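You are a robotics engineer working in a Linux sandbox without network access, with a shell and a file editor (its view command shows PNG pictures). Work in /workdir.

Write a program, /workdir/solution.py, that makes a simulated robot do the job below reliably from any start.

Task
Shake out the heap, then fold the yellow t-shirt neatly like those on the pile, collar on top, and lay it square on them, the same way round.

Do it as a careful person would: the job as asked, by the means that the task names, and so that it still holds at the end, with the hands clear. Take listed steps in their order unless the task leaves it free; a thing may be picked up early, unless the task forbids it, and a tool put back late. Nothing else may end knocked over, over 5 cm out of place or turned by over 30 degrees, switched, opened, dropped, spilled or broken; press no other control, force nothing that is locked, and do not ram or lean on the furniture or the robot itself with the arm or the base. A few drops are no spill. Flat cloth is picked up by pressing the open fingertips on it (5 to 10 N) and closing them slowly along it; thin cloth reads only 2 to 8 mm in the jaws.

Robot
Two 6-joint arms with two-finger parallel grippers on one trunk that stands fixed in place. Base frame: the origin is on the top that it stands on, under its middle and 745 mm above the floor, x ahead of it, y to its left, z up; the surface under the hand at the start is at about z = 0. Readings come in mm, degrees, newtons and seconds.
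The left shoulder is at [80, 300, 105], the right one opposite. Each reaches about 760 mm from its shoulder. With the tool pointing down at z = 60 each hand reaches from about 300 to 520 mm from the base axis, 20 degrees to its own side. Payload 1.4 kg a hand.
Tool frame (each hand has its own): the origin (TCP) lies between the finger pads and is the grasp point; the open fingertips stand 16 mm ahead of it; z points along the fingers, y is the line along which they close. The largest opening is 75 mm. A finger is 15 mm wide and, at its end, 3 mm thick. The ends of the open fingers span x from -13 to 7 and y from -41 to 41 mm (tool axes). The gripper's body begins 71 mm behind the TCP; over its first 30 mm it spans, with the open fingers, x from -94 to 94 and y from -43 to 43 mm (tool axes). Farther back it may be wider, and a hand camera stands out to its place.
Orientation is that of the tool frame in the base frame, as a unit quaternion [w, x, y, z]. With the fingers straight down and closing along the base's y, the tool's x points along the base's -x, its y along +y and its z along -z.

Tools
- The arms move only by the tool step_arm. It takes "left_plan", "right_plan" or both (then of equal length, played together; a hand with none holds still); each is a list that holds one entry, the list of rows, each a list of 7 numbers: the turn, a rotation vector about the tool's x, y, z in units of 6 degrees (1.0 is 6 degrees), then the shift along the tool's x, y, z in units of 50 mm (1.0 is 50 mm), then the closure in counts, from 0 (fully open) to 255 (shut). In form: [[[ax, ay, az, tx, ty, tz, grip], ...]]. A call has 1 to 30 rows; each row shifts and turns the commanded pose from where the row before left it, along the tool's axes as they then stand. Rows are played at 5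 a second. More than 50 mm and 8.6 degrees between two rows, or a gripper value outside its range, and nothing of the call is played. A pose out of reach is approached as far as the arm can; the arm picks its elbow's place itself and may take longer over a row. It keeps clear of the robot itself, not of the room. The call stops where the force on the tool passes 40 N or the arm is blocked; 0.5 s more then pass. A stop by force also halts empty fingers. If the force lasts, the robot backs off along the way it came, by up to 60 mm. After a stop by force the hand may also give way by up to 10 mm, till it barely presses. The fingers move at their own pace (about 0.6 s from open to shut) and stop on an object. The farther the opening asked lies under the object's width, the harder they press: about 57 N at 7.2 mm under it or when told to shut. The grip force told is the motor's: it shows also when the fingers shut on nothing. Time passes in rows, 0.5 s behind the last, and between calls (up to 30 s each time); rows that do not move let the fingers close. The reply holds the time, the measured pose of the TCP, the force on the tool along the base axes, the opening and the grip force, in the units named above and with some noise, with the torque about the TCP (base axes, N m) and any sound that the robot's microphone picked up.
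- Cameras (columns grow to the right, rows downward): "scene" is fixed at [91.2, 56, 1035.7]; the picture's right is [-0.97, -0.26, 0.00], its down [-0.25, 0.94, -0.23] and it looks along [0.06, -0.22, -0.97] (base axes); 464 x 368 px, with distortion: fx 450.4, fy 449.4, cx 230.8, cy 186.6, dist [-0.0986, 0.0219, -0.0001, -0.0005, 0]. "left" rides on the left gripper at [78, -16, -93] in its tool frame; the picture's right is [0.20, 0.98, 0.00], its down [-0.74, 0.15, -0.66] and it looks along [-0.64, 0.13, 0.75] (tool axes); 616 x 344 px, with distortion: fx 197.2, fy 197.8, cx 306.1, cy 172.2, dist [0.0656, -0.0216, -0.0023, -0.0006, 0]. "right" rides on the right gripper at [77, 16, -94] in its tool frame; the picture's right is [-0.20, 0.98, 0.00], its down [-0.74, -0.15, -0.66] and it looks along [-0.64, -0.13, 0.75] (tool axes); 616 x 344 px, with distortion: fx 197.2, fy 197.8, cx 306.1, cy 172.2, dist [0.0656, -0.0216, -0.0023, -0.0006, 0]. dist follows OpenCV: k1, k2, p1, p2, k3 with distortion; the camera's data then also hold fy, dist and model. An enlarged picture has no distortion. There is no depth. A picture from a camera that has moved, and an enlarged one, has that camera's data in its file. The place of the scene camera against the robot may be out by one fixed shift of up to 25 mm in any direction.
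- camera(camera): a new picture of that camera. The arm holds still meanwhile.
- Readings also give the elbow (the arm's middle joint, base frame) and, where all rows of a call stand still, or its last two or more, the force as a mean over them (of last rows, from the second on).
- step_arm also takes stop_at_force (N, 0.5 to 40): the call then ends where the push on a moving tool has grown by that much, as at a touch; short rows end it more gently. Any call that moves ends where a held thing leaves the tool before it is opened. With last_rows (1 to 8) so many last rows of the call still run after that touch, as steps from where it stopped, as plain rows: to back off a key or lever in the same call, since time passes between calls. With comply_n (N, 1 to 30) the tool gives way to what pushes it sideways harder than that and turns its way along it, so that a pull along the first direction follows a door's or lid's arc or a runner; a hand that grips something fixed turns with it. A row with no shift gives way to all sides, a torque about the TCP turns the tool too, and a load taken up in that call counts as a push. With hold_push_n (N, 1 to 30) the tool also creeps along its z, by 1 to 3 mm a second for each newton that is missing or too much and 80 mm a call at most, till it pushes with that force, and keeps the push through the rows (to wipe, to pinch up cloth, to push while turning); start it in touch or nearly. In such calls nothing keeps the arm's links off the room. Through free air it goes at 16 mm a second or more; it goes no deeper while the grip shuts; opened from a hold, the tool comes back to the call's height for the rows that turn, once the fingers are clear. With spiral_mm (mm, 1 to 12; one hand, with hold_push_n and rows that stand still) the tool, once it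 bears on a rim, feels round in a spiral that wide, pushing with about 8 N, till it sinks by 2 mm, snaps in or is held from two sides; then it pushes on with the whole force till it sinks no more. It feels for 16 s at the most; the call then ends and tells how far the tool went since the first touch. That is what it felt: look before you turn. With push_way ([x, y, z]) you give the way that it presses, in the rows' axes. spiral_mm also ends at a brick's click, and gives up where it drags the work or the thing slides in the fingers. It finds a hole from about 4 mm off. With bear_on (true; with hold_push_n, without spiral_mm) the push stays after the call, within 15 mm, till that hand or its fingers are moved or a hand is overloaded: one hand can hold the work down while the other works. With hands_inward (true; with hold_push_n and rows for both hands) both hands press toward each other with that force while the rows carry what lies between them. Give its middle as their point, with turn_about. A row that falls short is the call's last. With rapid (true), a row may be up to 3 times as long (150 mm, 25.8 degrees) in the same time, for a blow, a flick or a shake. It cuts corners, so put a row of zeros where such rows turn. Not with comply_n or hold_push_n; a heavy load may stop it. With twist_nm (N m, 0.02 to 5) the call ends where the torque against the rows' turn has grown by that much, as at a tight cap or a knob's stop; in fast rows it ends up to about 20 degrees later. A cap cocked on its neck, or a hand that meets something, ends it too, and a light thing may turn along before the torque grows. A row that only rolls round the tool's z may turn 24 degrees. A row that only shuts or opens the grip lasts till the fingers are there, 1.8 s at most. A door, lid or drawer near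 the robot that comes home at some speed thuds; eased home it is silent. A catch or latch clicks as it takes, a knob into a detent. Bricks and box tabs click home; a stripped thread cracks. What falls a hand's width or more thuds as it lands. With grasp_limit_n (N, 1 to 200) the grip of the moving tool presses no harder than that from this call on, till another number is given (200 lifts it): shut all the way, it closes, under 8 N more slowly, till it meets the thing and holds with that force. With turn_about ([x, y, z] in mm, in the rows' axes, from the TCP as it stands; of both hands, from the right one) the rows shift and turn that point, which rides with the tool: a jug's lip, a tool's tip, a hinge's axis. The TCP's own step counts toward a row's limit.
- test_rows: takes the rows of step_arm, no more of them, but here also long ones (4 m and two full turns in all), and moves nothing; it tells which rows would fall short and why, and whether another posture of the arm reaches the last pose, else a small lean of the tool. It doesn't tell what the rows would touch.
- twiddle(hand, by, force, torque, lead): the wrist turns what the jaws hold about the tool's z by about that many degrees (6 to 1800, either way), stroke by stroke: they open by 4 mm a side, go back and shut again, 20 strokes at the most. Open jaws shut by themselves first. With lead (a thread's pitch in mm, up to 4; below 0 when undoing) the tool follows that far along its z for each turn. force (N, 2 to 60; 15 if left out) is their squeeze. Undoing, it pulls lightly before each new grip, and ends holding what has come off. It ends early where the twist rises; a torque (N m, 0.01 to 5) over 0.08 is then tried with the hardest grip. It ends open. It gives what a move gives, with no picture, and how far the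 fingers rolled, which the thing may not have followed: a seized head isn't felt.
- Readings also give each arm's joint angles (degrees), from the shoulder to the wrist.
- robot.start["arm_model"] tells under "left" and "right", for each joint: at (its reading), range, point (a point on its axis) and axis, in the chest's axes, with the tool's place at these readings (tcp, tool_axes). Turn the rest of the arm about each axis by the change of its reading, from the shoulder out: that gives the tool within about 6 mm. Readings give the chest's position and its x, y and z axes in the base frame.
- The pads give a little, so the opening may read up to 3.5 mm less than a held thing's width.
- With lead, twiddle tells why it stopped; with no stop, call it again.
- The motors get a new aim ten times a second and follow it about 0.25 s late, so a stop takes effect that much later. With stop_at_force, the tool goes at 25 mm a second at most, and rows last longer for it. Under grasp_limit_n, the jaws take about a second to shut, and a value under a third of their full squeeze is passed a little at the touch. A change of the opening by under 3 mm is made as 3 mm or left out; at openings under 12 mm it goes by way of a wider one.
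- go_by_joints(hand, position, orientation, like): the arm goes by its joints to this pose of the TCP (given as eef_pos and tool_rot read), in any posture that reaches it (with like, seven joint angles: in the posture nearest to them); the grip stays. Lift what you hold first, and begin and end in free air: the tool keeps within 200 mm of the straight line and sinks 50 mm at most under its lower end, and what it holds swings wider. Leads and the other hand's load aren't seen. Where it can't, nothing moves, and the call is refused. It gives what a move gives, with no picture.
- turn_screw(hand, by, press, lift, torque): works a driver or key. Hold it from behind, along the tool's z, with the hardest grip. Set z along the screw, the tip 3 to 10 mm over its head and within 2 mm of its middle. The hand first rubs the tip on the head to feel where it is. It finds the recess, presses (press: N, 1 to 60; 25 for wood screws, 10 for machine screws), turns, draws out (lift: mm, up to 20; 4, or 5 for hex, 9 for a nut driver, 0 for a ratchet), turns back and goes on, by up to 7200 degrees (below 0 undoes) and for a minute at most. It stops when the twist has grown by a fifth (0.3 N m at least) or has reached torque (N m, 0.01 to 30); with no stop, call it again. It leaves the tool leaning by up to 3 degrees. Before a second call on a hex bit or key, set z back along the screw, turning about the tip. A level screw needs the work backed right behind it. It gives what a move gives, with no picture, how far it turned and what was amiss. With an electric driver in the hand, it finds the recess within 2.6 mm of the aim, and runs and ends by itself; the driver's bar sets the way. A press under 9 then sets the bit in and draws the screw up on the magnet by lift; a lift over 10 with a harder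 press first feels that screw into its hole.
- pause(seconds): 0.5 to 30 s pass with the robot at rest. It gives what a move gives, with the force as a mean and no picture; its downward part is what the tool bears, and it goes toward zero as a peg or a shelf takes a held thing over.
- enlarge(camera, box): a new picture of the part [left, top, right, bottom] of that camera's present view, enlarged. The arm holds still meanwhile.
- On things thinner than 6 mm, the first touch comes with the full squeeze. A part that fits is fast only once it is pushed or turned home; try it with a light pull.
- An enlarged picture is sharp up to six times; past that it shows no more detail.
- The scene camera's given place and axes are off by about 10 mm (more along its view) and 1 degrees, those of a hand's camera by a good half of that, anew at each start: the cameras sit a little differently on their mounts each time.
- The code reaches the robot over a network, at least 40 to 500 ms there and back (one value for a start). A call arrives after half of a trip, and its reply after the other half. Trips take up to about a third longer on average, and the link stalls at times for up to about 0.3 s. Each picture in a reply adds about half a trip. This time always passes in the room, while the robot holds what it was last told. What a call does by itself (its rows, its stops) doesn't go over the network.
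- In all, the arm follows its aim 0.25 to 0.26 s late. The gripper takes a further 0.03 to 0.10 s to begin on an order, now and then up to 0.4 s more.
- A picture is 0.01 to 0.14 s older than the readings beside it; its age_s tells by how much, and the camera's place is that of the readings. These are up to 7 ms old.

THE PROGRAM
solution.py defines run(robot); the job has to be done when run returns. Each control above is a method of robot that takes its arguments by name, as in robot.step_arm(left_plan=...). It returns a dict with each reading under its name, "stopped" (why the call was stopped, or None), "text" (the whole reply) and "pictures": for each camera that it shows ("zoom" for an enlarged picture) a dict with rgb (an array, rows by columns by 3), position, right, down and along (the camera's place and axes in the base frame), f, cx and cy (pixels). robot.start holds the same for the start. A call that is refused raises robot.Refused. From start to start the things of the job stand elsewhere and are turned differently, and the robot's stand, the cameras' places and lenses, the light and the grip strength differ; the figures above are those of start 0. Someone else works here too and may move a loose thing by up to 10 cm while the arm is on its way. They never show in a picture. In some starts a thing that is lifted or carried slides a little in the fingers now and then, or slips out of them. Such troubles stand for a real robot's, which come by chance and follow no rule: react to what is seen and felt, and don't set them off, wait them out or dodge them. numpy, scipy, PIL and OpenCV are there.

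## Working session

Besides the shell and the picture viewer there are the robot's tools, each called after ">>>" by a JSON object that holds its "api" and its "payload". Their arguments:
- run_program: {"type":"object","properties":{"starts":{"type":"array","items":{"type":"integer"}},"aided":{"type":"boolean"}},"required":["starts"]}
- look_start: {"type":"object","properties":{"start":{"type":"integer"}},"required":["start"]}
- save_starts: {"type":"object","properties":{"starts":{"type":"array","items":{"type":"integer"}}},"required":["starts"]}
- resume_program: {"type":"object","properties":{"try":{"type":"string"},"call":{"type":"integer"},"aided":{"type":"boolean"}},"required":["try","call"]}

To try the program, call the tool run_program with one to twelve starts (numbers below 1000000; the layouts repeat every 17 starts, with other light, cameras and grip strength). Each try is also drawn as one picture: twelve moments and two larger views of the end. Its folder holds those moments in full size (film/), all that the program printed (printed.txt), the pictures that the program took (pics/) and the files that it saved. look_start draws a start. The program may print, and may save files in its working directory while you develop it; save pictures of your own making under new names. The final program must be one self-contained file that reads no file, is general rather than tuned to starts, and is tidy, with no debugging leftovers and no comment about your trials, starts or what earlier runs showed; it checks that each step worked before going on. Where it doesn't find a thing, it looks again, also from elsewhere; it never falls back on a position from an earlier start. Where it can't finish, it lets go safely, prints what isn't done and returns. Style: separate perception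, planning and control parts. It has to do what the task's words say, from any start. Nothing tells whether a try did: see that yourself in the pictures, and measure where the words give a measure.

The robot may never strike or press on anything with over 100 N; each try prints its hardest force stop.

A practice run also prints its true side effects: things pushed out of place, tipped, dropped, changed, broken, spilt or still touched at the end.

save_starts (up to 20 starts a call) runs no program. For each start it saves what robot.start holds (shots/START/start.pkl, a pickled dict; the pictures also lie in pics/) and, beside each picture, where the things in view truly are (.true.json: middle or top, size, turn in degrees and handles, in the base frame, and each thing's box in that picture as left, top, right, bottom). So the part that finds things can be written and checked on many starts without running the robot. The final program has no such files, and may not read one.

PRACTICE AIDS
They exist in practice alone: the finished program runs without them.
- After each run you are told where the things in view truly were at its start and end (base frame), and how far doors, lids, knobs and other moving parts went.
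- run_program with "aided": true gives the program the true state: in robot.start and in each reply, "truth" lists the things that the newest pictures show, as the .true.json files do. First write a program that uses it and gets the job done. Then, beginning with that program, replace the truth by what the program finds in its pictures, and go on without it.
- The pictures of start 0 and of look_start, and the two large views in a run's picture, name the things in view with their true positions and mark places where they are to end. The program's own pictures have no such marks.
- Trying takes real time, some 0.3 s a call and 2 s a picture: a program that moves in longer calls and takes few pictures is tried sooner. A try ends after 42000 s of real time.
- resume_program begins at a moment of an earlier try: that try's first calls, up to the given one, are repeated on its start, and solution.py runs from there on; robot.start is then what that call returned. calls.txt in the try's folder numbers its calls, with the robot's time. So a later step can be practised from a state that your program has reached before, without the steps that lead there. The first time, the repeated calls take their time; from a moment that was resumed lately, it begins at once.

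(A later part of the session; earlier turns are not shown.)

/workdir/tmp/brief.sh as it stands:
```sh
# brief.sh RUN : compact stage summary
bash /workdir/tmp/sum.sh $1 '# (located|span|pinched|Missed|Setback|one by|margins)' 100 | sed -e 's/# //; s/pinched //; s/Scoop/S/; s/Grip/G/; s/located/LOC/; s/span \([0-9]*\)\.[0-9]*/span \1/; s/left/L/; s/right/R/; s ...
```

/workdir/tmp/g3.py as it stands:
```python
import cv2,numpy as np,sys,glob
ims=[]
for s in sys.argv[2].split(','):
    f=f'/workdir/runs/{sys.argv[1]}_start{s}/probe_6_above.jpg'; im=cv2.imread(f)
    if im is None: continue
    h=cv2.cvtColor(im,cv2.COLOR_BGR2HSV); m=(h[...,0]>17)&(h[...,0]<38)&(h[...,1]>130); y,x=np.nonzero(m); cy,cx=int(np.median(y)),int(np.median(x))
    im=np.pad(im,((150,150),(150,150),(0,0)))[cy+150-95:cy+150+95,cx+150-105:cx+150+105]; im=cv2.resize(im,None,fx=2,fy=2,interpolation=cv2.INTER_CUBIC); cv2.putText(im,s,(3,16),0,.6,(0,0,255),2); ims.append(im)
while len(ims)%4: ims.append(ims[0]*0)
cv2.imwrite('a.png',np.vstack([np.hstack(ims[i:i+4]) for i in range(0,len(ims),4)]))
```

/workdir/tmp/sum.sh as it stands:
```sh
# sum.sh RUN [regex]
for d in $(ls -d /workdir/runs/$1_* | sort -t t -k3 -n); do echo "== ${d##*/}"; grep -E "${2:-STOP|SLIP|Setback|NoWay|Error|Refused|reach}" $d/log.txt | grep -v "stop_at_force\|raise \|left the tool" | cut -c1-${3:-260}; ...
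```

View /workdir/tmp/b.png

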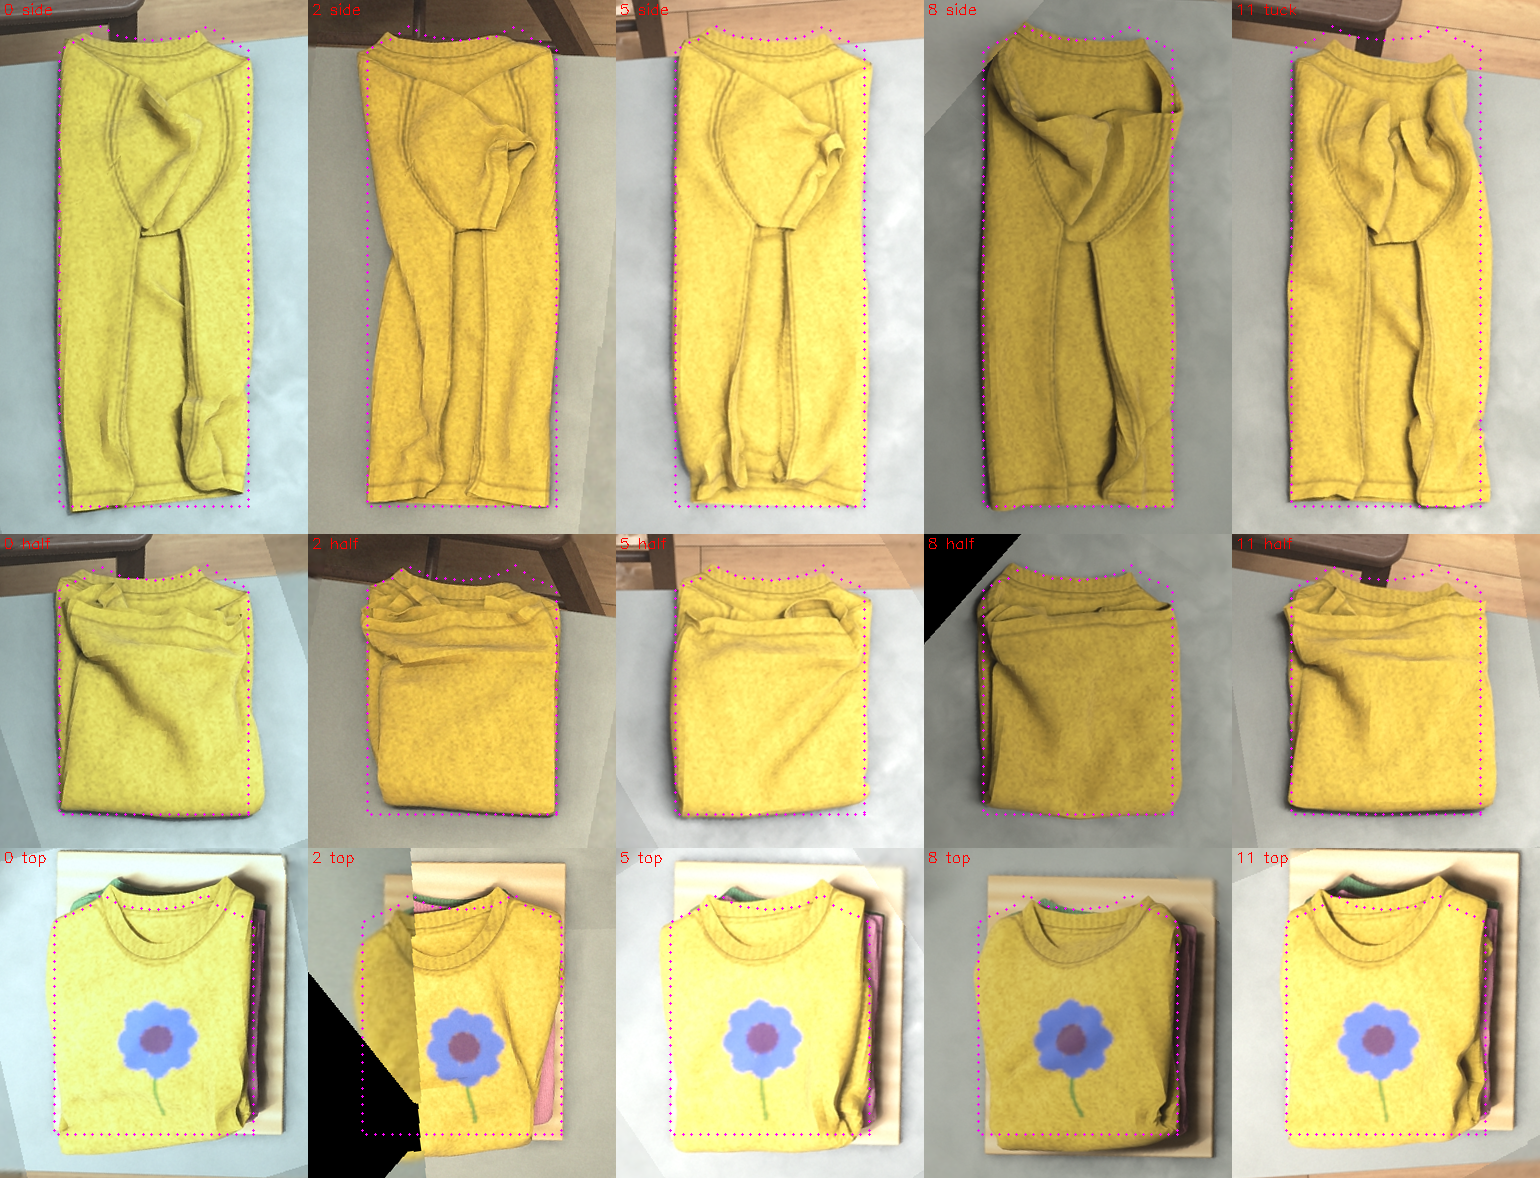

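View /workdir/tmp/a.png

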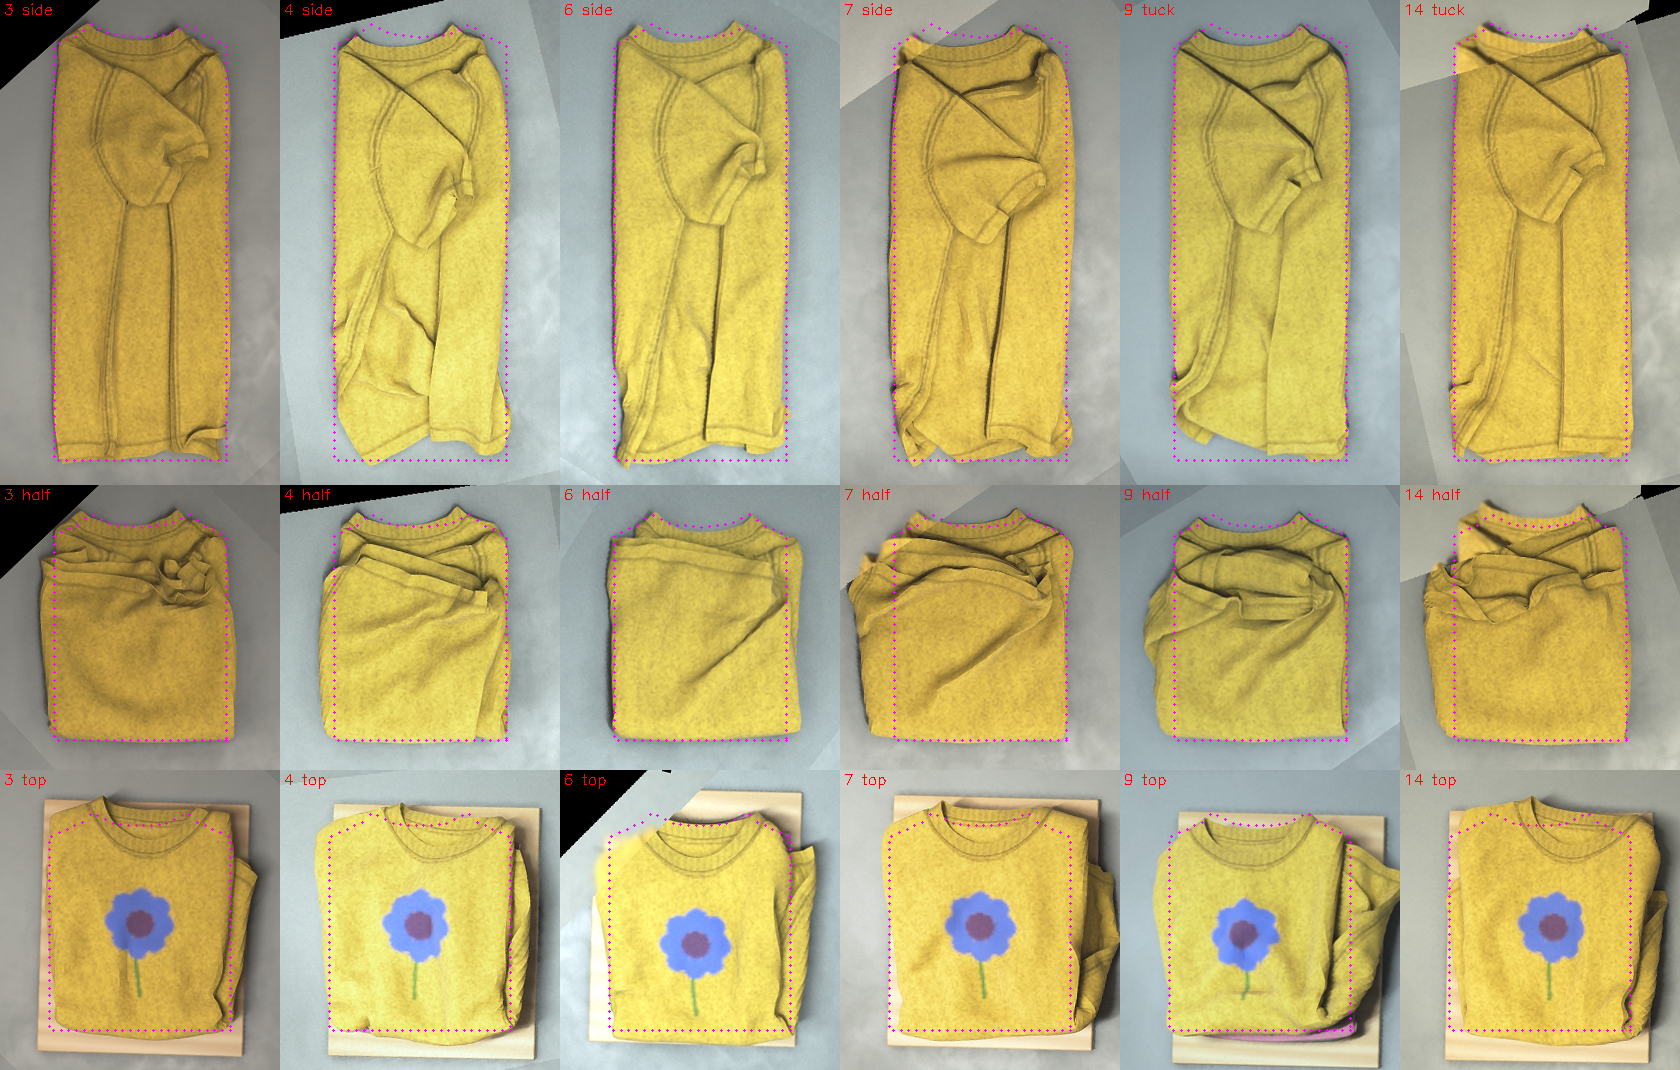

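```bash
cd /workdir/tmp; sed -i "s|probe_6_above.jpg'|probe_6_{(sys.argv+[\"above\"])[3]}.jpg'|" g3.py; python g3.py 026 0,2,5,8,11,3,4,6,7,9,14 home; bash brief.sh 026
```

```text
== 026_start0 L G 42 -3.8 g2.6; R G 42 -0.7 g2.0; span 419 LOC cuff [519.2 -41.5] -179.8 0.79 | LOC cuff [516.9 -48.3] 177.8 0.97 | L S 37 0.2 g2.3; R S 37 11.0 g2.0; span 310 LOC hem [156.1 0.4] -1.3 0.82 | LOC hem [154.2 -1.8] -1.3 0.82 | R S 38 8.4 g2.9; L S 38 12.5 g2.6; LOC side [148.9 12.1] -5.3 0.78 | L S 38 -4.2 g3.5; R S 36 13.9 g2.3; LOC side [141. 15.1] -5.4 0.97 | L S 45 -6.8 g3.5; R S 45 -2.9 g3.2; LOC half [130.6 13.7] -4.2 0.94 | L S 46 -8.4 g4.9; R S 46 -3.9 g7.5; L S 46 -7.5 g4.9; margins [16.9 -3.2 13.8 7. ] [301.4 -2.5] 
== 026_start2 L G 42 -5.2 g3.0; R G 42 -0.6 g1.9; span 423 LOC cuff [514.8 -21.8] -178.2 0.76 | LOC cuff [511.6 -26.4] 179.2 0.97 | L S 37 4.0 g2.9; R S 37 11.2 g1.8; span 314 LOC hem [159.2 -2.7] 0.4 0.82 | LOC hem [159.4 -2.8] 0.4 0.83 | R S 38 3.8 g1.9; L S 38 6.8 g2.2; LOC side [157.5 0.3] -0.6 0.85 | L S 38 4.1 g1.8; R S 37 15.6 g3.5; LOC side [148.9 -3.5] 1.5 0.9 | L S 45 0.2 g3.4; R S 45 -10.6 g4.5; LOC half [153.4 -37.8] 7.0 0.88 | L S 46 0.6 g1.6; R S 46 -4.7 g6.1; L S 46 -1.0 g4.0; margins [22. 2.3 15.2 8.8] [294. -2.3] 
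== 026_start3 L G 42 -3.3 g2.0; R G 42 -4.1 g2.7; span 473 LOC cuff [503.4 52.6] -178.6 0.74 | LOC cuff [496.7 56.6] -175.6 0.94 | L S 37 4.4 g4.3; R S 37 7.1 g2.0; span 309 LOC hem [150.2 -2.8] 5.9 0.98 | LOC hem [150.6 -0. ] 5.6 0.99 | L S 37 2.3 g2.0; R G 42 -0.9 g2.3; span 379 LOC sidehang [317.4 200.8] -90.1 0.89 | R S 38 8.8 g3.1; L S 37 3.8 g2.7; LOC side [297.8 200.4] -87.3 1.0 | L SlantS 47 2.8 g3.9; R SlantS 47 -0.5 g3.5; LOC half [293.3 196.6] -88.6 0.77 | R S 46 -1.3 g8.6; L S 46 -3.1 g7.0; margins [ 9.3 24.1 15.4 5.1] [322.9 1. ] 
== 026_start4 L G 42 -8.7 g2.9; R G 42 -4.9 g2.4; span 436 LOC cuff [500.9 50.9] -175.7 0.63 | LOC cuff [496.7 40.8] -179.3 0.93 | L S 37 7.3 g2.7; R S 37 -0.2 g2.2; span 302 LOC hem [135.8 -16.4] 10.9 0.91 | LOC hem [134.6 -17.3] 11.2 0.91 | L S 37 -0.8 g2.9; R G 42 -0.2 g2.7; span 376 LOC sidehang [301.6 222.2] -89.7 0.57 | R S 38 2.7 g2.5; L S 33 8.5 g2.0; LOC side [309.7 219.6] -92.4 0.84 | L SlantS 47 7.7 g3.2; R SlantS 47 3.6 g4.1; LOC half [277.2 225.6] -87.6 0.79 | R S 46 1.3 g7.6; L S 46 -0.5 g7.7; margins [14.8 18.6 8.2 14.9] [320.2 3.8] 
== 026_start5 L G 42 -1.0 g2.6; R G 42 -2.8 g1.9; span 427 LOC cuff [514.8 -41.9] 178.9 0.86 | LOC cuff [517.7 -45.9] 178.5 0.99 | L S 37 3.3 g3.5; R S 37 11.4 g1.3; R S 37 9.1 g3.9; span 313 LOC hem [144.6 3.4] -6.3 0.95 | LOC hem [144.2 5.9] -6.5 0.95 | R S 38 4.3 g2.0; L S 38 7.3 g3.2; LOC side [142.8 6.7] -6.7 0.98 | L S 38 1.4 g2.2; R S 36 15.8 g3.1; LOC side [133.9 -5. ] -4.0 0.97 | L S 45 -3.0 g2.4; R S 45 -17.8 g3.9; L S 45 -3.6 g3.4; LOC half [130.5 -24.4] 0.0 0.97 | L S 46 -3.8 g6.4; R S 46 -5.4 g6.6; margins [15.5 0.4 11.6 9.6] [301.3 7.9] 
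== 026_start6 L G 42 -7.9 g2.0; R G 42 -6.1 g3.5; span 450 LOC cuff [505.5 31.1] -179.4 0.77 | LOC cuff [497.4 37.8] -176.5 0.96 | L S 37 9.1 g2.0; R S 37 3.2 g1.7; span 310 LOC hem [161.8 -1.5] 4.4 0.89 | LOC hem [160.4 -1.5] 4.8 0.92 | L S 37 -2.5 g3.2; R G 42 1.2 g2.6; span 381 LOC sidehang [296.6 214.6] -89.1 0.68 | R S 38 6.4 g2.6; L S 33 3.5 g3.2; LOC side [289.1 213.4] -88.6 0.93 | L SlantS 47 3.4 g4.6; R SlantS 47 2.8 g0.0; R SlantS 47 2.7 g1.2; Missed the fingers did not catch the cloth LOC half [296.3 210.2] -89.8 0.9 | L SlantS 47 4.5 g4.9; R SlantS 47 15.6 g0.0; R SlantS 47 3.1 g4.1; LOC half [285.2 217.6] -86.4 0.78 | R S 46 -5.9 g7.0; L S 46 -4.4 g6.7; margins [14. 25.1 -2.7 14.1] [301.5 4.9] 
== 026_start7 L G 42 -5.8 g2.3; R G 42 -12.7 g2.1; span 460 LOC cuff [489.9 55.5] 179.9 0.72 | LOC cuff [490. 64.2] -178.6 0.94 | L S 37 6.8 g2.3; R S 37 5.1 g2.3; span 306 LOC hem [145. -15.1] 7.3 0.88 | LOC hem [142.5 -15.8] 7.4 0.89 | L S 37 -4.5 g2.5; R G 42 2.4 g3.0; span 377 LOC sidehang [303.1 218. ] -89.7 0.63 | R S 38 5.1 g2.5; L S 33 8.0 g2.1; LOC side [304.2 212.5] -91.8 0.93 | L SlantS 47 7.4 g2.8; R SlantS 47 0.6 g1.6; L SlantS 47 4.1 g5.3; R SlantS 47 3.9 g3.5; LOC half [298.3 219.1] -91.4 0.76 | R S 46 0.7 g6.2; L S 46 -7.7 g6.9; margins [ 9.8 46.7 9.8 8. ] [319.1 -0.1] 
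== 026_start8 L G 42 -3.2 g1.8; R G 42 -3.9 g2.0; span 429 LOC cuff [513.5 -45.4] 179.6 0.87 | LOC cuff [514. -60.7] 177.8 1.0 | L S 37 -0.3 g2.3; R S 37 12.0 g2.0; span 312 LOC hem [153.6 -3.8] 1.3 0.94 | LOC hem [153.1 -3. ] 1.2 0.95 | Missed the shirt has been moved LOC side [153.1 -3. ] 1.2 0.95 | R S 38 8.8 g2.5; L S 38 10.6 g2.3; LOC side [148.7 -1.8] 0.6 0.91 | L S 38 2.3 g3.1; R S 37 12.0 g3.2; LOC side [143.3 -10.1] 2.2 0.97 | L S 45 0.0 g29.7; R S 45 0.0 g29.5; L S 45 0.0 g36.7; R S 45 0.0 g36.4; Missed the fingers did not catch the cloth LOC half [124.2 -9.2] 2.5 0.97 | L S 45 -3.3 g4.1; R S 45 -3.9 g3.2; LOC half [115.1 -7.2] 2.2 0.96 | L S 46 -10.5 g7.6; R S 46 -5.5 g7.0; margins [14.6 -0.1 -0.2 3.9] [301.5 5.2] 
== 026_start9 L G 42 -8.5 g2.4; R G 42 -1.0 g2.1; span 453 LOC cuff [503.4 60.2] -175.0 0.72 | LOC cuff [497.7 56.1] -176.6 0.92 | L S 37 10.1 g2.1; R S 37 3.1 g2.4; span 304 LOC hem [161.2 1.3] 1.3 0.99 | LOC hem [161.4 2.7] 1.0 0.99 | L S 37 -4.9 g2.7; R G 42 2.5 g2.7; span 381 LOC sidehang [311.5 217.7] -90.8 0.65 | R S 38 4.3 g3.0; L S 33 10.6 g1.8; LOC side [313.4 206. ] -92.6 0.83 | L S 33 -5.0 g6.6; LOC tuck [311.1 211.2] -92.1 0.86 | L SlantS 47 7.7 g2.4; R SlantS 47 3.5 g3.6; L SlantS 47 5.1 g4.5; LOC half [330. 216.4] -96.3 0.81 | R S 46 1.4 g5.1; L S 46 -7.3 g7.5; R S 46 -1.0 g7.5; margins [ 4.6 52.4 -2.1 16.1] [310.3 15.4] 
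== 026_start10 L G 42 -4.9 g1.9; R G 42 -1.2 g1.9; span 465 LOC cuff [510.1 73.9] -177.4 0.77 | LOC cuff [496.3 84.3] -174.6 0.98 | L S 37 2.8 g3.3; R S 37 9.1 g1.9; span 309 LOC hem [147.1 5.1] 6.2 0.82 | LOC hem [150.4 -0.4] 8.0 0.9 | L S 37 1.9 g2.6; R G 42 1.1 g2.6; span 378 LOC sidehang [276.7 223.6] -86.9 0.91 | R S 38 6.9 g2.2; L S 36 1.8 g3.0; LOC side [263.9 227. ] -86.8 0.99 | Setback the hands cannot get to the cloth 
== 026_start11 L G 42 -3.1 g2.3; R G 42 -4.9 g1.8; span 419 LOC cuff [520. -42.4] 177.5 0.64 | LOC cuff [520.7 -42.7] 177.9 1.0 | L S 37 2.7 g1.8; R S 37 13.3 g1.8; span 313 LOC hem [148. -3.5] 1.0 0.73 | LOC hem [150.3 -3.9] 0.8 0.74 | R S 38 8.4 g2.1; L S 38 8.7 g3.0; LOC side [145.9 1.4] -0.4 0.76 | L S 38 2.1 g2.8; R S 37 13.9 g3.5; LOC side [142.4 -11.2] 2.3 0.82 | L S 33 3.2 g3.5; R S 33 0.8 g2.3; LOC tuck [143.2 -29.3] 7.6 0.76 | L S 45 4.0 g3.5; R S 45 -12.5 g3.0; LOC half [136.6 -40. ] 9.7 0.79 | L S 46 -5.0 g5.3; R S 46 -5.1 g6.9; L S 46 -3.3 g3.9; margins [12.2 19.5 15.4 5.7] [299.6 7.4] 
== 026_start14 L G 42 -6.0 g2.3; R G 42 -3.0 g2.3; span 461 LOC cuff [498. 56.1] -172.1 0.69 | LOC cuff [497.8 55.5] -173.0 0.94 | L S 37 4.0 g2.3; R S 37 6.1 g2.7; span 311 LOC hem [142.3 -18.1] 5.1 0.87 | LOC hem [139.9 -12.6] 4.2 0.87 | L S 37 0.5 g2.7; R G 42 1.1 g2.3; span 377 LOC sidehang [297.4 202.1] -88.5 0.79 | R S 38 10.4 g2.3; L S 35 3.1 g2.3; LOC side [287.3 193.6] -87.1 0.99 | L S 33 1.2 g3.1; LOC tuck [270.6 195.8] -84.3 1.0 | L SlantS 47 4.1 g3.5; R SlantS 47 -1.5 g0.0; R SlantS 47 -2.8 g1.6; Missed the fingers did not catch the cloth LOC half [279.9 197. ] -85.9 0.95 | L SlantS 47 2.6 g3.1; R SlantS 47 -1.2 g1.2; R SlantS 47 -2.3 g2.3; LOC half [274.5 198.8] -87.3 0.71 | R S 46 -4.1 g7.0; L S 46 -3.4 g6.6; margins [23.1 34. 14.6 3.9]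 [318.5 -12. ] [ WARN:0@0.131] global loadsave.cpp:275 findDecoder imread_('/workdir/runs/026_start7/probe_6_home.jpg'): can't open/read file: check file path/integrity
```

View /workdir/tmp/a.png

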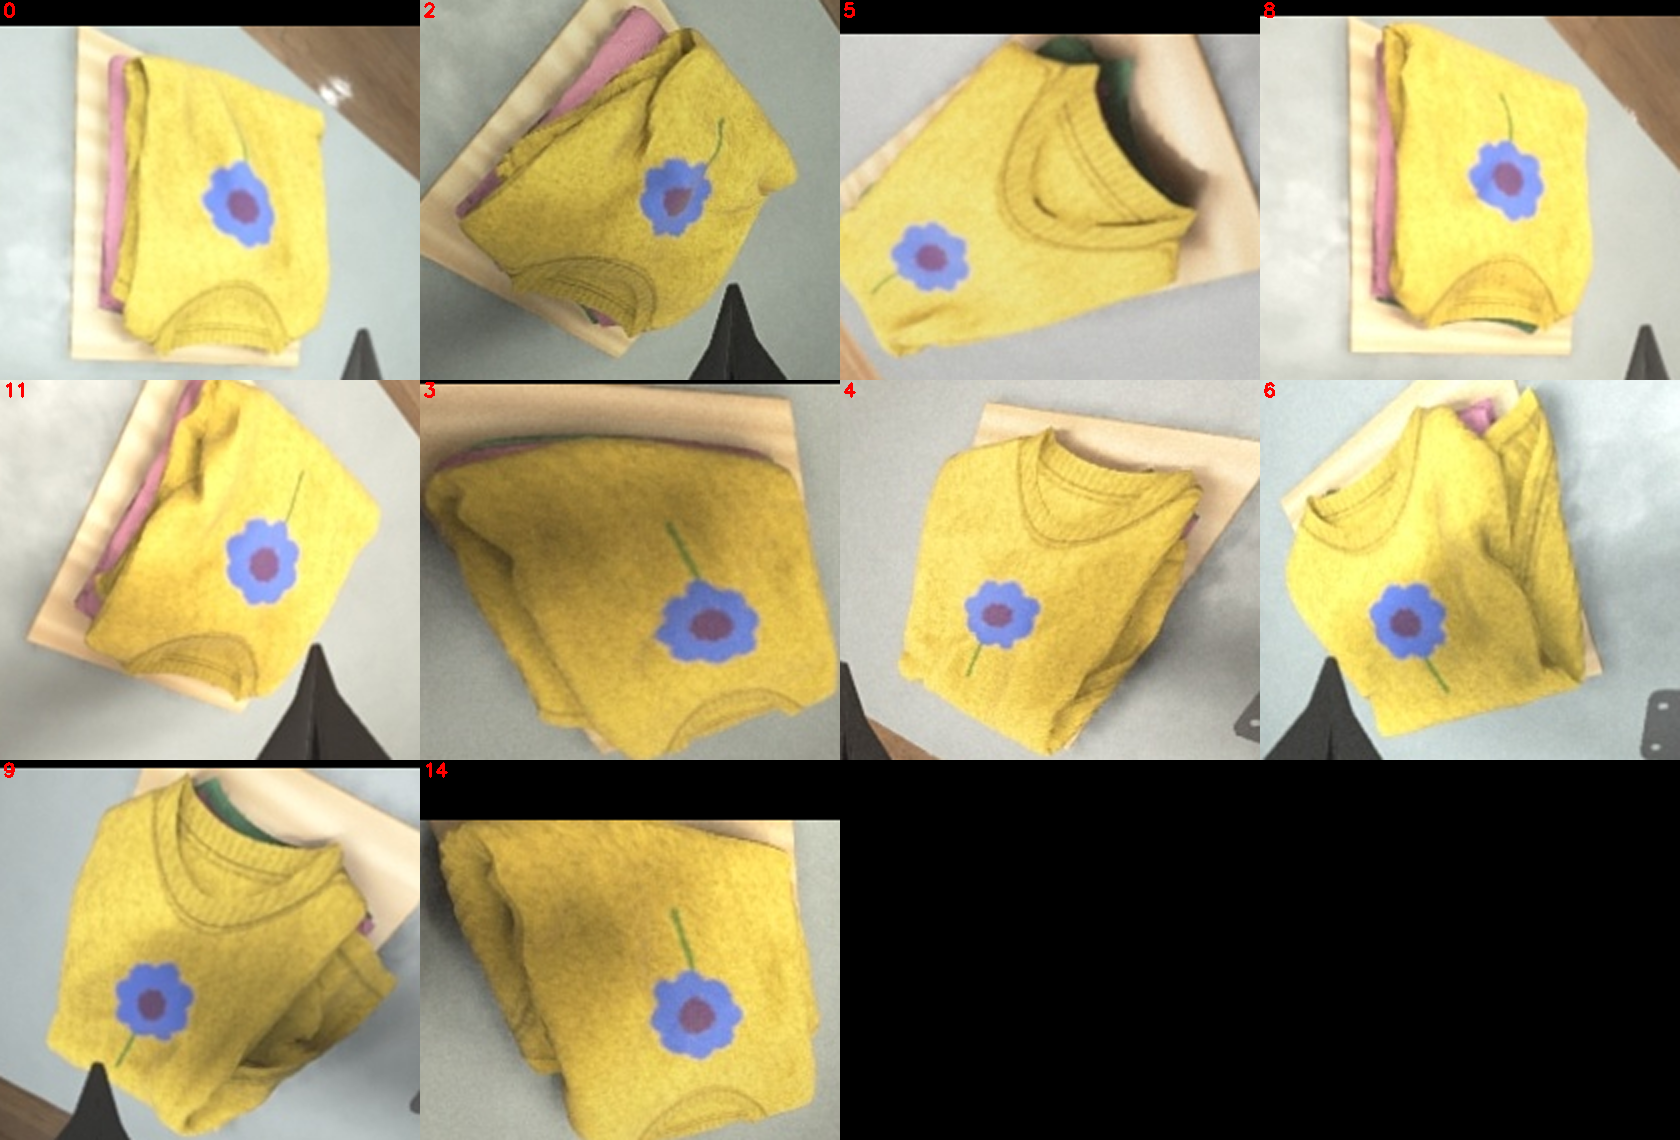

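```bash
cd /workdir/tmp; cat maps.py; ls ../runs/026_start4 | tr '\n' ' '; python maps.py 026 sidehang 4 0.8 150 720 -320 300
```

```text
# maps.py RUNGLOB [namepattern] [cols] [scale] [x0 x1 y0 y1]
import sys,glob,fnmatch; sys.path.insert(0,'/workdir/src')
from b_sight import *
from dev import stream
a=sys.argv; pats=(a[2] if len(a)>2 else '*').split(','); cols=int(a[3]) if len(a)>3 else 4; sc=float(a[4]) if len(a)>4 else .5
x0,x1,y0,y1=map(int,a[5:9]) if len(a)>5 else (60,640,-380,380)
ds=[]
for g in a[1].split(','): ds+=sorted(glob.glob('/workdir/tmp/'+g if g[0] in 'fs' else f'/workdir/runs/{g}' + ('' if 'start' in g else '_*')),key=lambda r:int(r.split('start')[-1].split('_')[0]))
def px(p): return (int((y1-p[1])*sc),int((x1-p[0])*sc))
ims=[]
for d in ds:
    try: M=stream(d+'/maps.pkl')
    except FileNotFoundError: continue
    if pats==['last']: M=M[-1:]
    for f,marks,lines,truth in M:
        if pats!=['last'] and not any(fnmatch.fnmatch(f,f'*{p}*') for p in pats): continue
        im=cv2.imread(d+'/'+f); X=700; Y=480
        im=cv2.resize(im[X-x1:X-x0,Y-y1:Y-y0],None,fx=sc,fy=sc,interpolation=cv2.INTER_AREA if sc<1 else cv2.INTER_CUBIC)
        for l in lines[1:]: cv2.polylines(im,[np.array([px(p) for p in l])],True,(255,0,255),1)
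        for p in marks: cv2.circle(im,px(p),2,(0,0,255),-1)
        tx=d.split('start')[-1]+' '+f[4:-4]
        for t in truth or []:
            if 'yellow' in t['name']:
                tx+=f" {t['lies_open']}"
                for p,n in zip(t['own_corners']+[t['neck']],'hiBAN'): u=px(p); cv2.putText(im,n,(u[0]-4,u[1]+4),0,.4,(200,0,0),1)
        cv2.putText(im,tx,(3,14),0,.5,(0,0,255),1); ims.append(im)
while len(ims)%cols: ims.append(ims[0]*0)
cv2.imwrite('/workdir/tmp/a.png',np.vstack([np.hstack(ims[i:i+cols]) for i in range(0,len(ims),cols)]))
calls.txt film film.png keep.pkl log.txt map_042_heap.png map_060_cuff.png map_103_cuff.png map_119_p1.png map_129_hem.png map_164_hem.png map_180_p2.png map_190_sidehang.png map_205_p3.png map_213_side.png map_230_p4.png map_238_half.png map_240_pile.png map_251_pile.png map_267_p5.png map_275_top.png maps.pkl pics printed.txt probe_1_held_left.jpg probe_1_held_right.jpg probe_1_mid_left.jpg probe_1_mid_right.jpg probe_1_opened_left.jpg probe_1_opened_right.jpg probe_1_pinched_left.jpg probe_1_pinched_right.jpg probe_2_held_left.jpg probe_2_held_right.jpg probe_2_mid_left.jpg probe_2_opened_left.jpg probe_2_opened_right.jpg probe_2_pinched_left.jpg probe_2_pinched_right.jpg probe_3_held_left.jpg probe_3_held_right.jpg probe_3_mid_left.jpg probe_3_mid_right.jpg probe_3_opened_left.jpg probe_3_opened_right.jpg probe_3_pinched_left.jpg probe_3_pinched_right.jpg probe_4_held_left.jpg probe_4_held_right.jpg probe_4_mid_left.jpg probe_4_mid_right.jpg probe_4_opened_left.jpg probe_4_opened_right.jpg probe_4_pinched_left.jpg probe_4_pinched_right.jpg probe_5_held_left.jpg probe_5_held_right.jpg probe_5_mid_left.jpg probe_5_mid_right.jpg probe_5_opened_left.jpg probe_5_opened_right.jpg probe_5_pinched_left.jpg probe_5_pinched_right.jpg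 probe_6_above.jpg probe_6_home.jpg recs.pkl solution.py Traceback (most recent call last):
  File "/workdir/tmp/maps.py", line 18, in <module>
    im=cv2.resize(im[X-x1:X-x0,Y-y1:Y-y0],None,fx=sc,fy=sc,interpolation=cv2.INTER_AREA if sc<1 else cv2.INTER_CUBIC)
cv2.error: OpenCV(4.12.0) /io/opencv/modules/imgproc/src/resize.cpp:4208: error: (-215:Assertion failed) !ssize.empty() in function 'resize'
```

View /workdir/tmp/a.png

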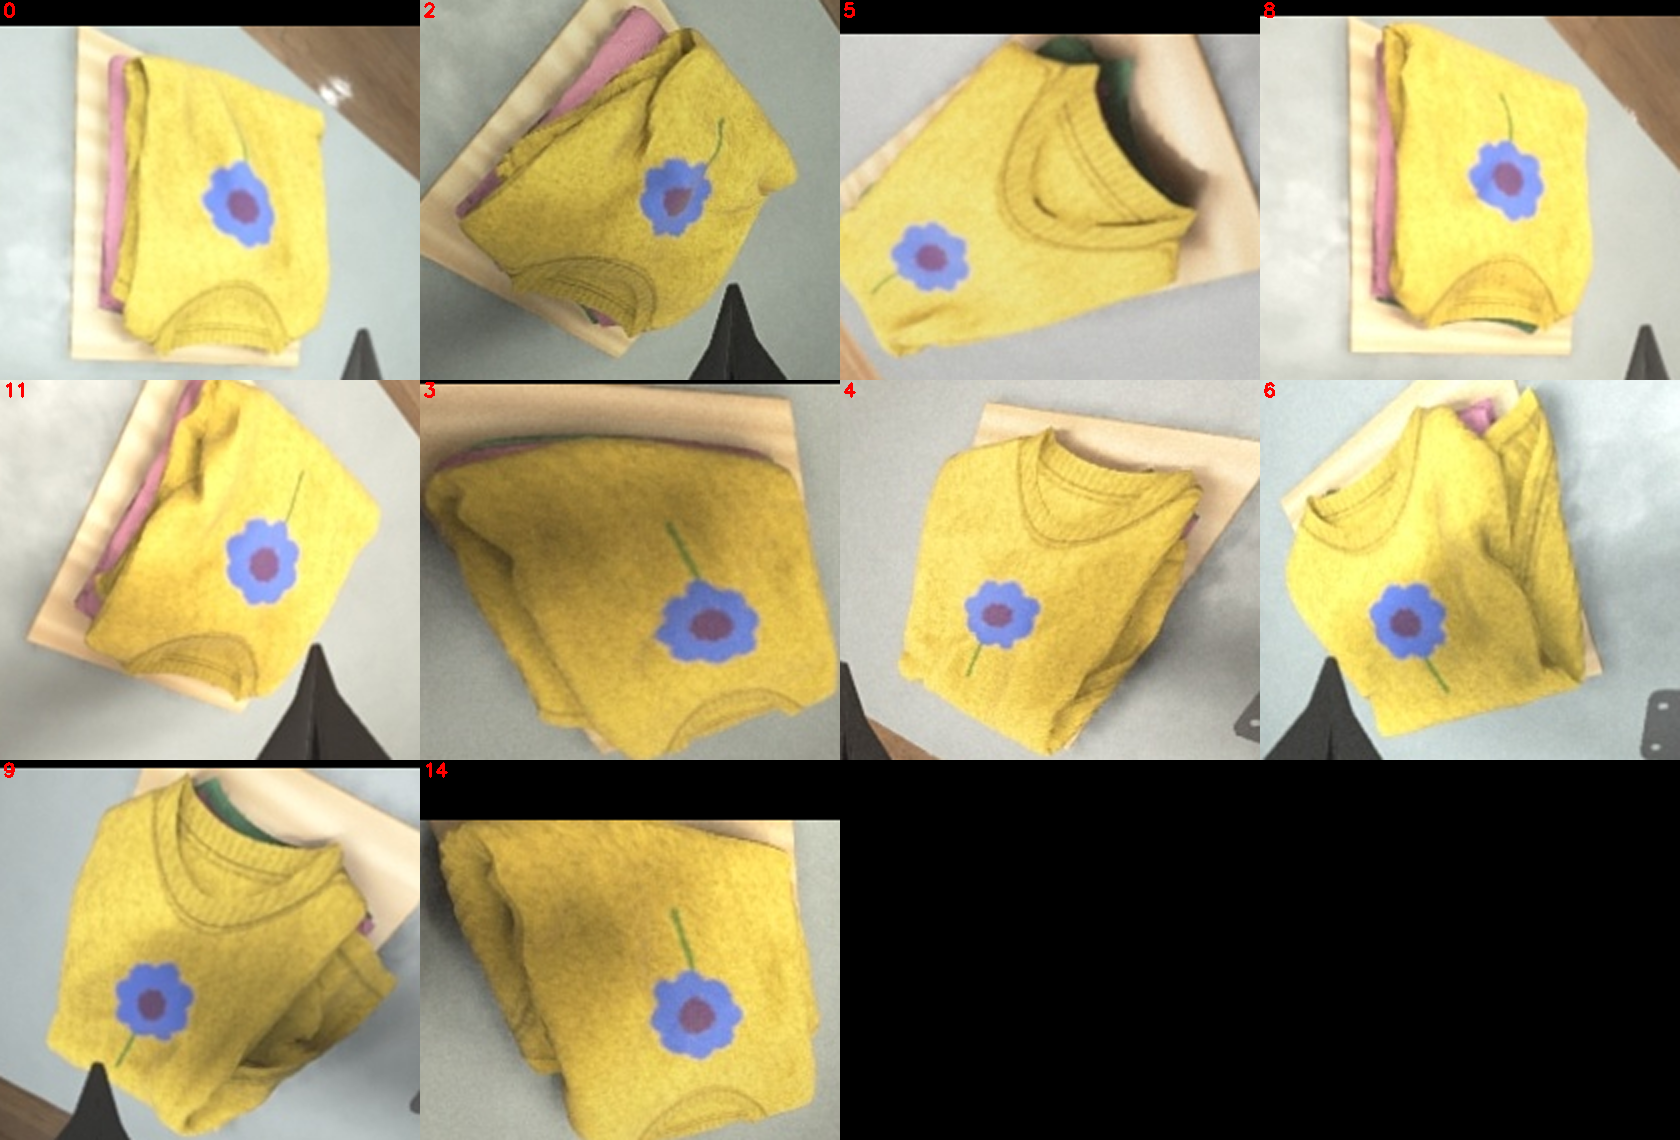

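```bash
cd /workdir/tmp; python maps.py 026,025 sidehang 4 0.75 170 620 -300 280
```

```text
(no output)
```

View /workdir/tmp/a.png

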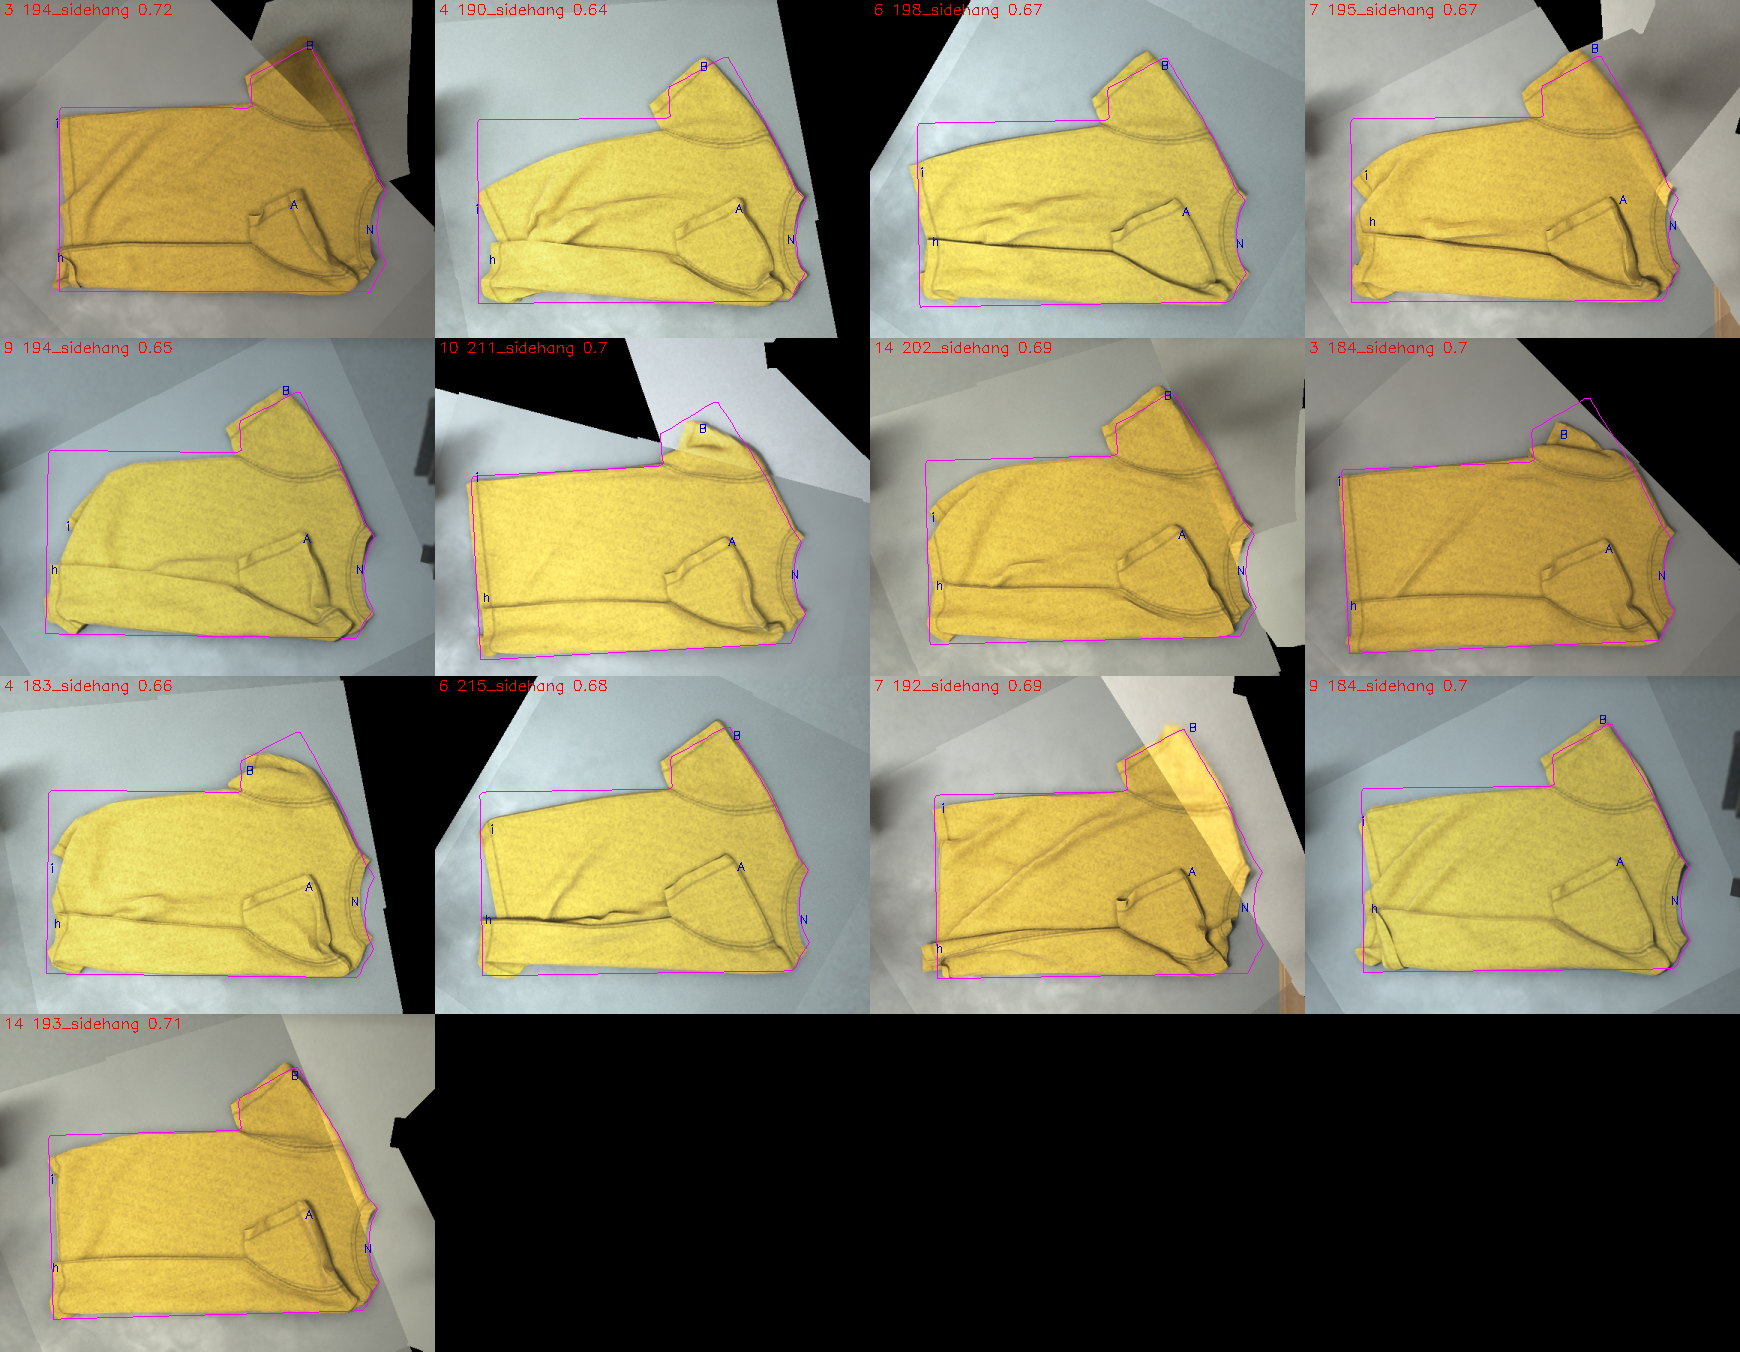

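```bash
cd /workdir/tmp; cat pr.py; for s in 3 10 14 4 6 7 9; do echo == $s; awk '/# located hem/{n++} n>=2{print} /located sidehang/{exit}' ../runs/026_start$s/log.txt | grep -E "take|pinched|span|opened" | sed 's/array//g; s/  */ /g' | cut -c1-260; done; python pr.py 026 3,10,14,4,6,7,9 2 pinched,held 0.62
```

```text
# pr.py RUN starts stages names [scale] [crop]
import sys,glob,cv2,numpy as np,os
a=sys.argv; sc=float(a[5]) if len(a)>5 else .75; c=[int(v) for v in a[6].split(',')] if len(a)>6 else (160,50,470,290)
rows=[]
for s in a[2].split(','):
    for st in a[3].split(','):
        row=[]
        for h in ('left','right'):
            for n in a[4].split(','):
                f=f'/workdir/runs/{a[1]}_start{s}/probe_{st}_{n}_{h}.jpg'
                im=cv2.imread(f) if os.path.exists(f) else np.zeros((344,616,3),np.uint8)
                im=cv2.resize(im,(616,344))[c[1]:c[3],c[0]:c[2]]; im=cv2.resize(im,None,fx=sc,fy=sc,interpolation=cv2.INTER_AREA if sc<1 else cv2.INTER_CUBIC)
                cv2.putText(im,f'{s} {st} {n} {h[0]}',(3,13),0,.45,(0,0,255),1); row.append(im)
        rows.append(np.hstack(row))
cv2.imwrite('/workdir/tmp/a.png',np.vstack(rows))
== 3
# take {'left': ([164.1, 86.6, 16.2, -75.4, 8.3, -2. ]), 'right': ([524.4, 126.5, 15.3, 42.9, 32.2, 30. ])} {'left': ([549.2, 270.3, 454.2, -73.5, 99.2, -6. ]), 'right': ([ 550. , -105.1, 457. , -50. , 84.6, -72.7])}
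# pinched left Scoop 37 lag 2.3 gap 2.0 [-2.7 1.2 0.9]
# pinched right Grip 42 lag -0.9 gap 2.3 [12.1 10.1 1.7]
# span 379.3273563911727
# opened 48 [2.0, 2.0]
== 10
# take {'left': ([158.8, 88.2, 16.7, -64. , 12. , -7.5]), 'right': ([516.4, 142.3, 15.3, 36.2, 35.5, 26. ])} {'left': ([549.2, 269.6, 454.2, -73.5, 99.2, -6.2]), 'right': ([ 550. , -105.1, 457. , -50. , 84.6, -72.7])}
# pinched left Scoop 37 lag 1.9 gap 2.6 [-2.3 0.4 2.5]
# pinched right Grip 42 lag 1.1 gap 2.6 [11.2 9.6 -4.6]
# span 378.67100300348153
# opened 48 [2.2, 2.2]
== 14
# take {'left': ([157.2, 76.2, 16.7, -76.8, 10. , -10. ]), 'right': ([518.2, 105.2, 16.2, 41.5, 27. , 23.8])} {'left': ([549.2, 268.3, 454.2, -73.7, 99.2, -6.4]), 'right': ([ 550. , -105.1, 457. , -50. , 84.6, -72.7])}
# pinched left Scoop 37 lag 0.5 gap 2.7 [-0.1 -1.8 0.2]
# pinched right Grip 42 lag 1.1 gap 2.3 [ 7. 7.7 -2.1]
# span 377.2481867835845
# opened 48 [2.3, 2.0]
== 4
# take {'left': ([142.1, 67.4, 16.2, -51.8, 3.4, 7.8]), 'right': ([492.7, 144.8, 15.3, 48.5, 29.1, 33. ])} {'left': ([549.3, 267.8, 454.2, -73.8, 99.2, -6.5]), 'right': ([ 550. , -105.1, 457. , -50. , 84.6, -72.7])}
# pinched left Scoop 37 lag -0.8 gap 2.9 [ 2.2 -1.6 2.5]
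# pinched right Grip 42 lag -0.2 gap 2.7 [10.9 12.1 0. ]
# span 376.7213774380255
# opened 48 [2.7, 2.1]
== 6
# take {'left': ([174.7, 86.9, 16.7, -67.2, 11.6, -8.2]), 'right': ([537.7, 121.2, 15.3, 33.1, 36.9, 24. ])} {'left': ([549.2, 272.5, 454.2, -73.2, 99.3, -5.6]), 'right': ([ 550. , -105.1, 457. , -50. , 84.6, -72.7])}
# pinched left Scoop 37 lag -2.5 gap 3.2 [ 4. -2.9 1.3]
# pinched right Grip 42 lag 1.2 gap 2.6 [12.9 9.9 -0.1]
# span 381.5902747780218
# opened 48 [2.9, 2.3]
== 7
# take {'left': ([154.7, 73.5, 16.7, -73.6, 10.6, -9.4]), 'right': ([511.1, 123.6, 15.3, 35.7, 35.7, 25.7])} {'left': ([549.2, 268.3, 454.2, -73.7, 99.2, -6.4]), 'right': ([ 550. , -105.1, 457. , -50. , 84.6, -72.7])}
# pinched left Scoop 37 lag -4.5 gap 2.5 [ 5.9 -4.2 -0.5]
# pinched right Grip 42 lag 2.4 gap 3.0 [10.5 10.6 -1.8]
# span 377.3129283305844
# opened 48 [2.3, 2.8]
== 9
# take {'left': ([181.9, 87.7, 16.2, -80. , 8.1, -2.6]), 'right': ([546.3, 98.3, 15.3, 38.3, 34.5, 27.3])} {'left': ([549.2, 272.2, 454.2, -73.3, 99.3, -5.6]), 'right': ([ 550. , -105.1, 457. , -50. , 84.6, -72.7])}
# pinched left Scoop 37 lag -4.9 gap 2.7 [ 5.8 -4.2 0.6]
# pinched right Grip 42 lag 2.5 gap 2.7 [12.5 13.1 2.6]
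# span 381.2896504831081
# opened 48 [2.4, 2.4]
```

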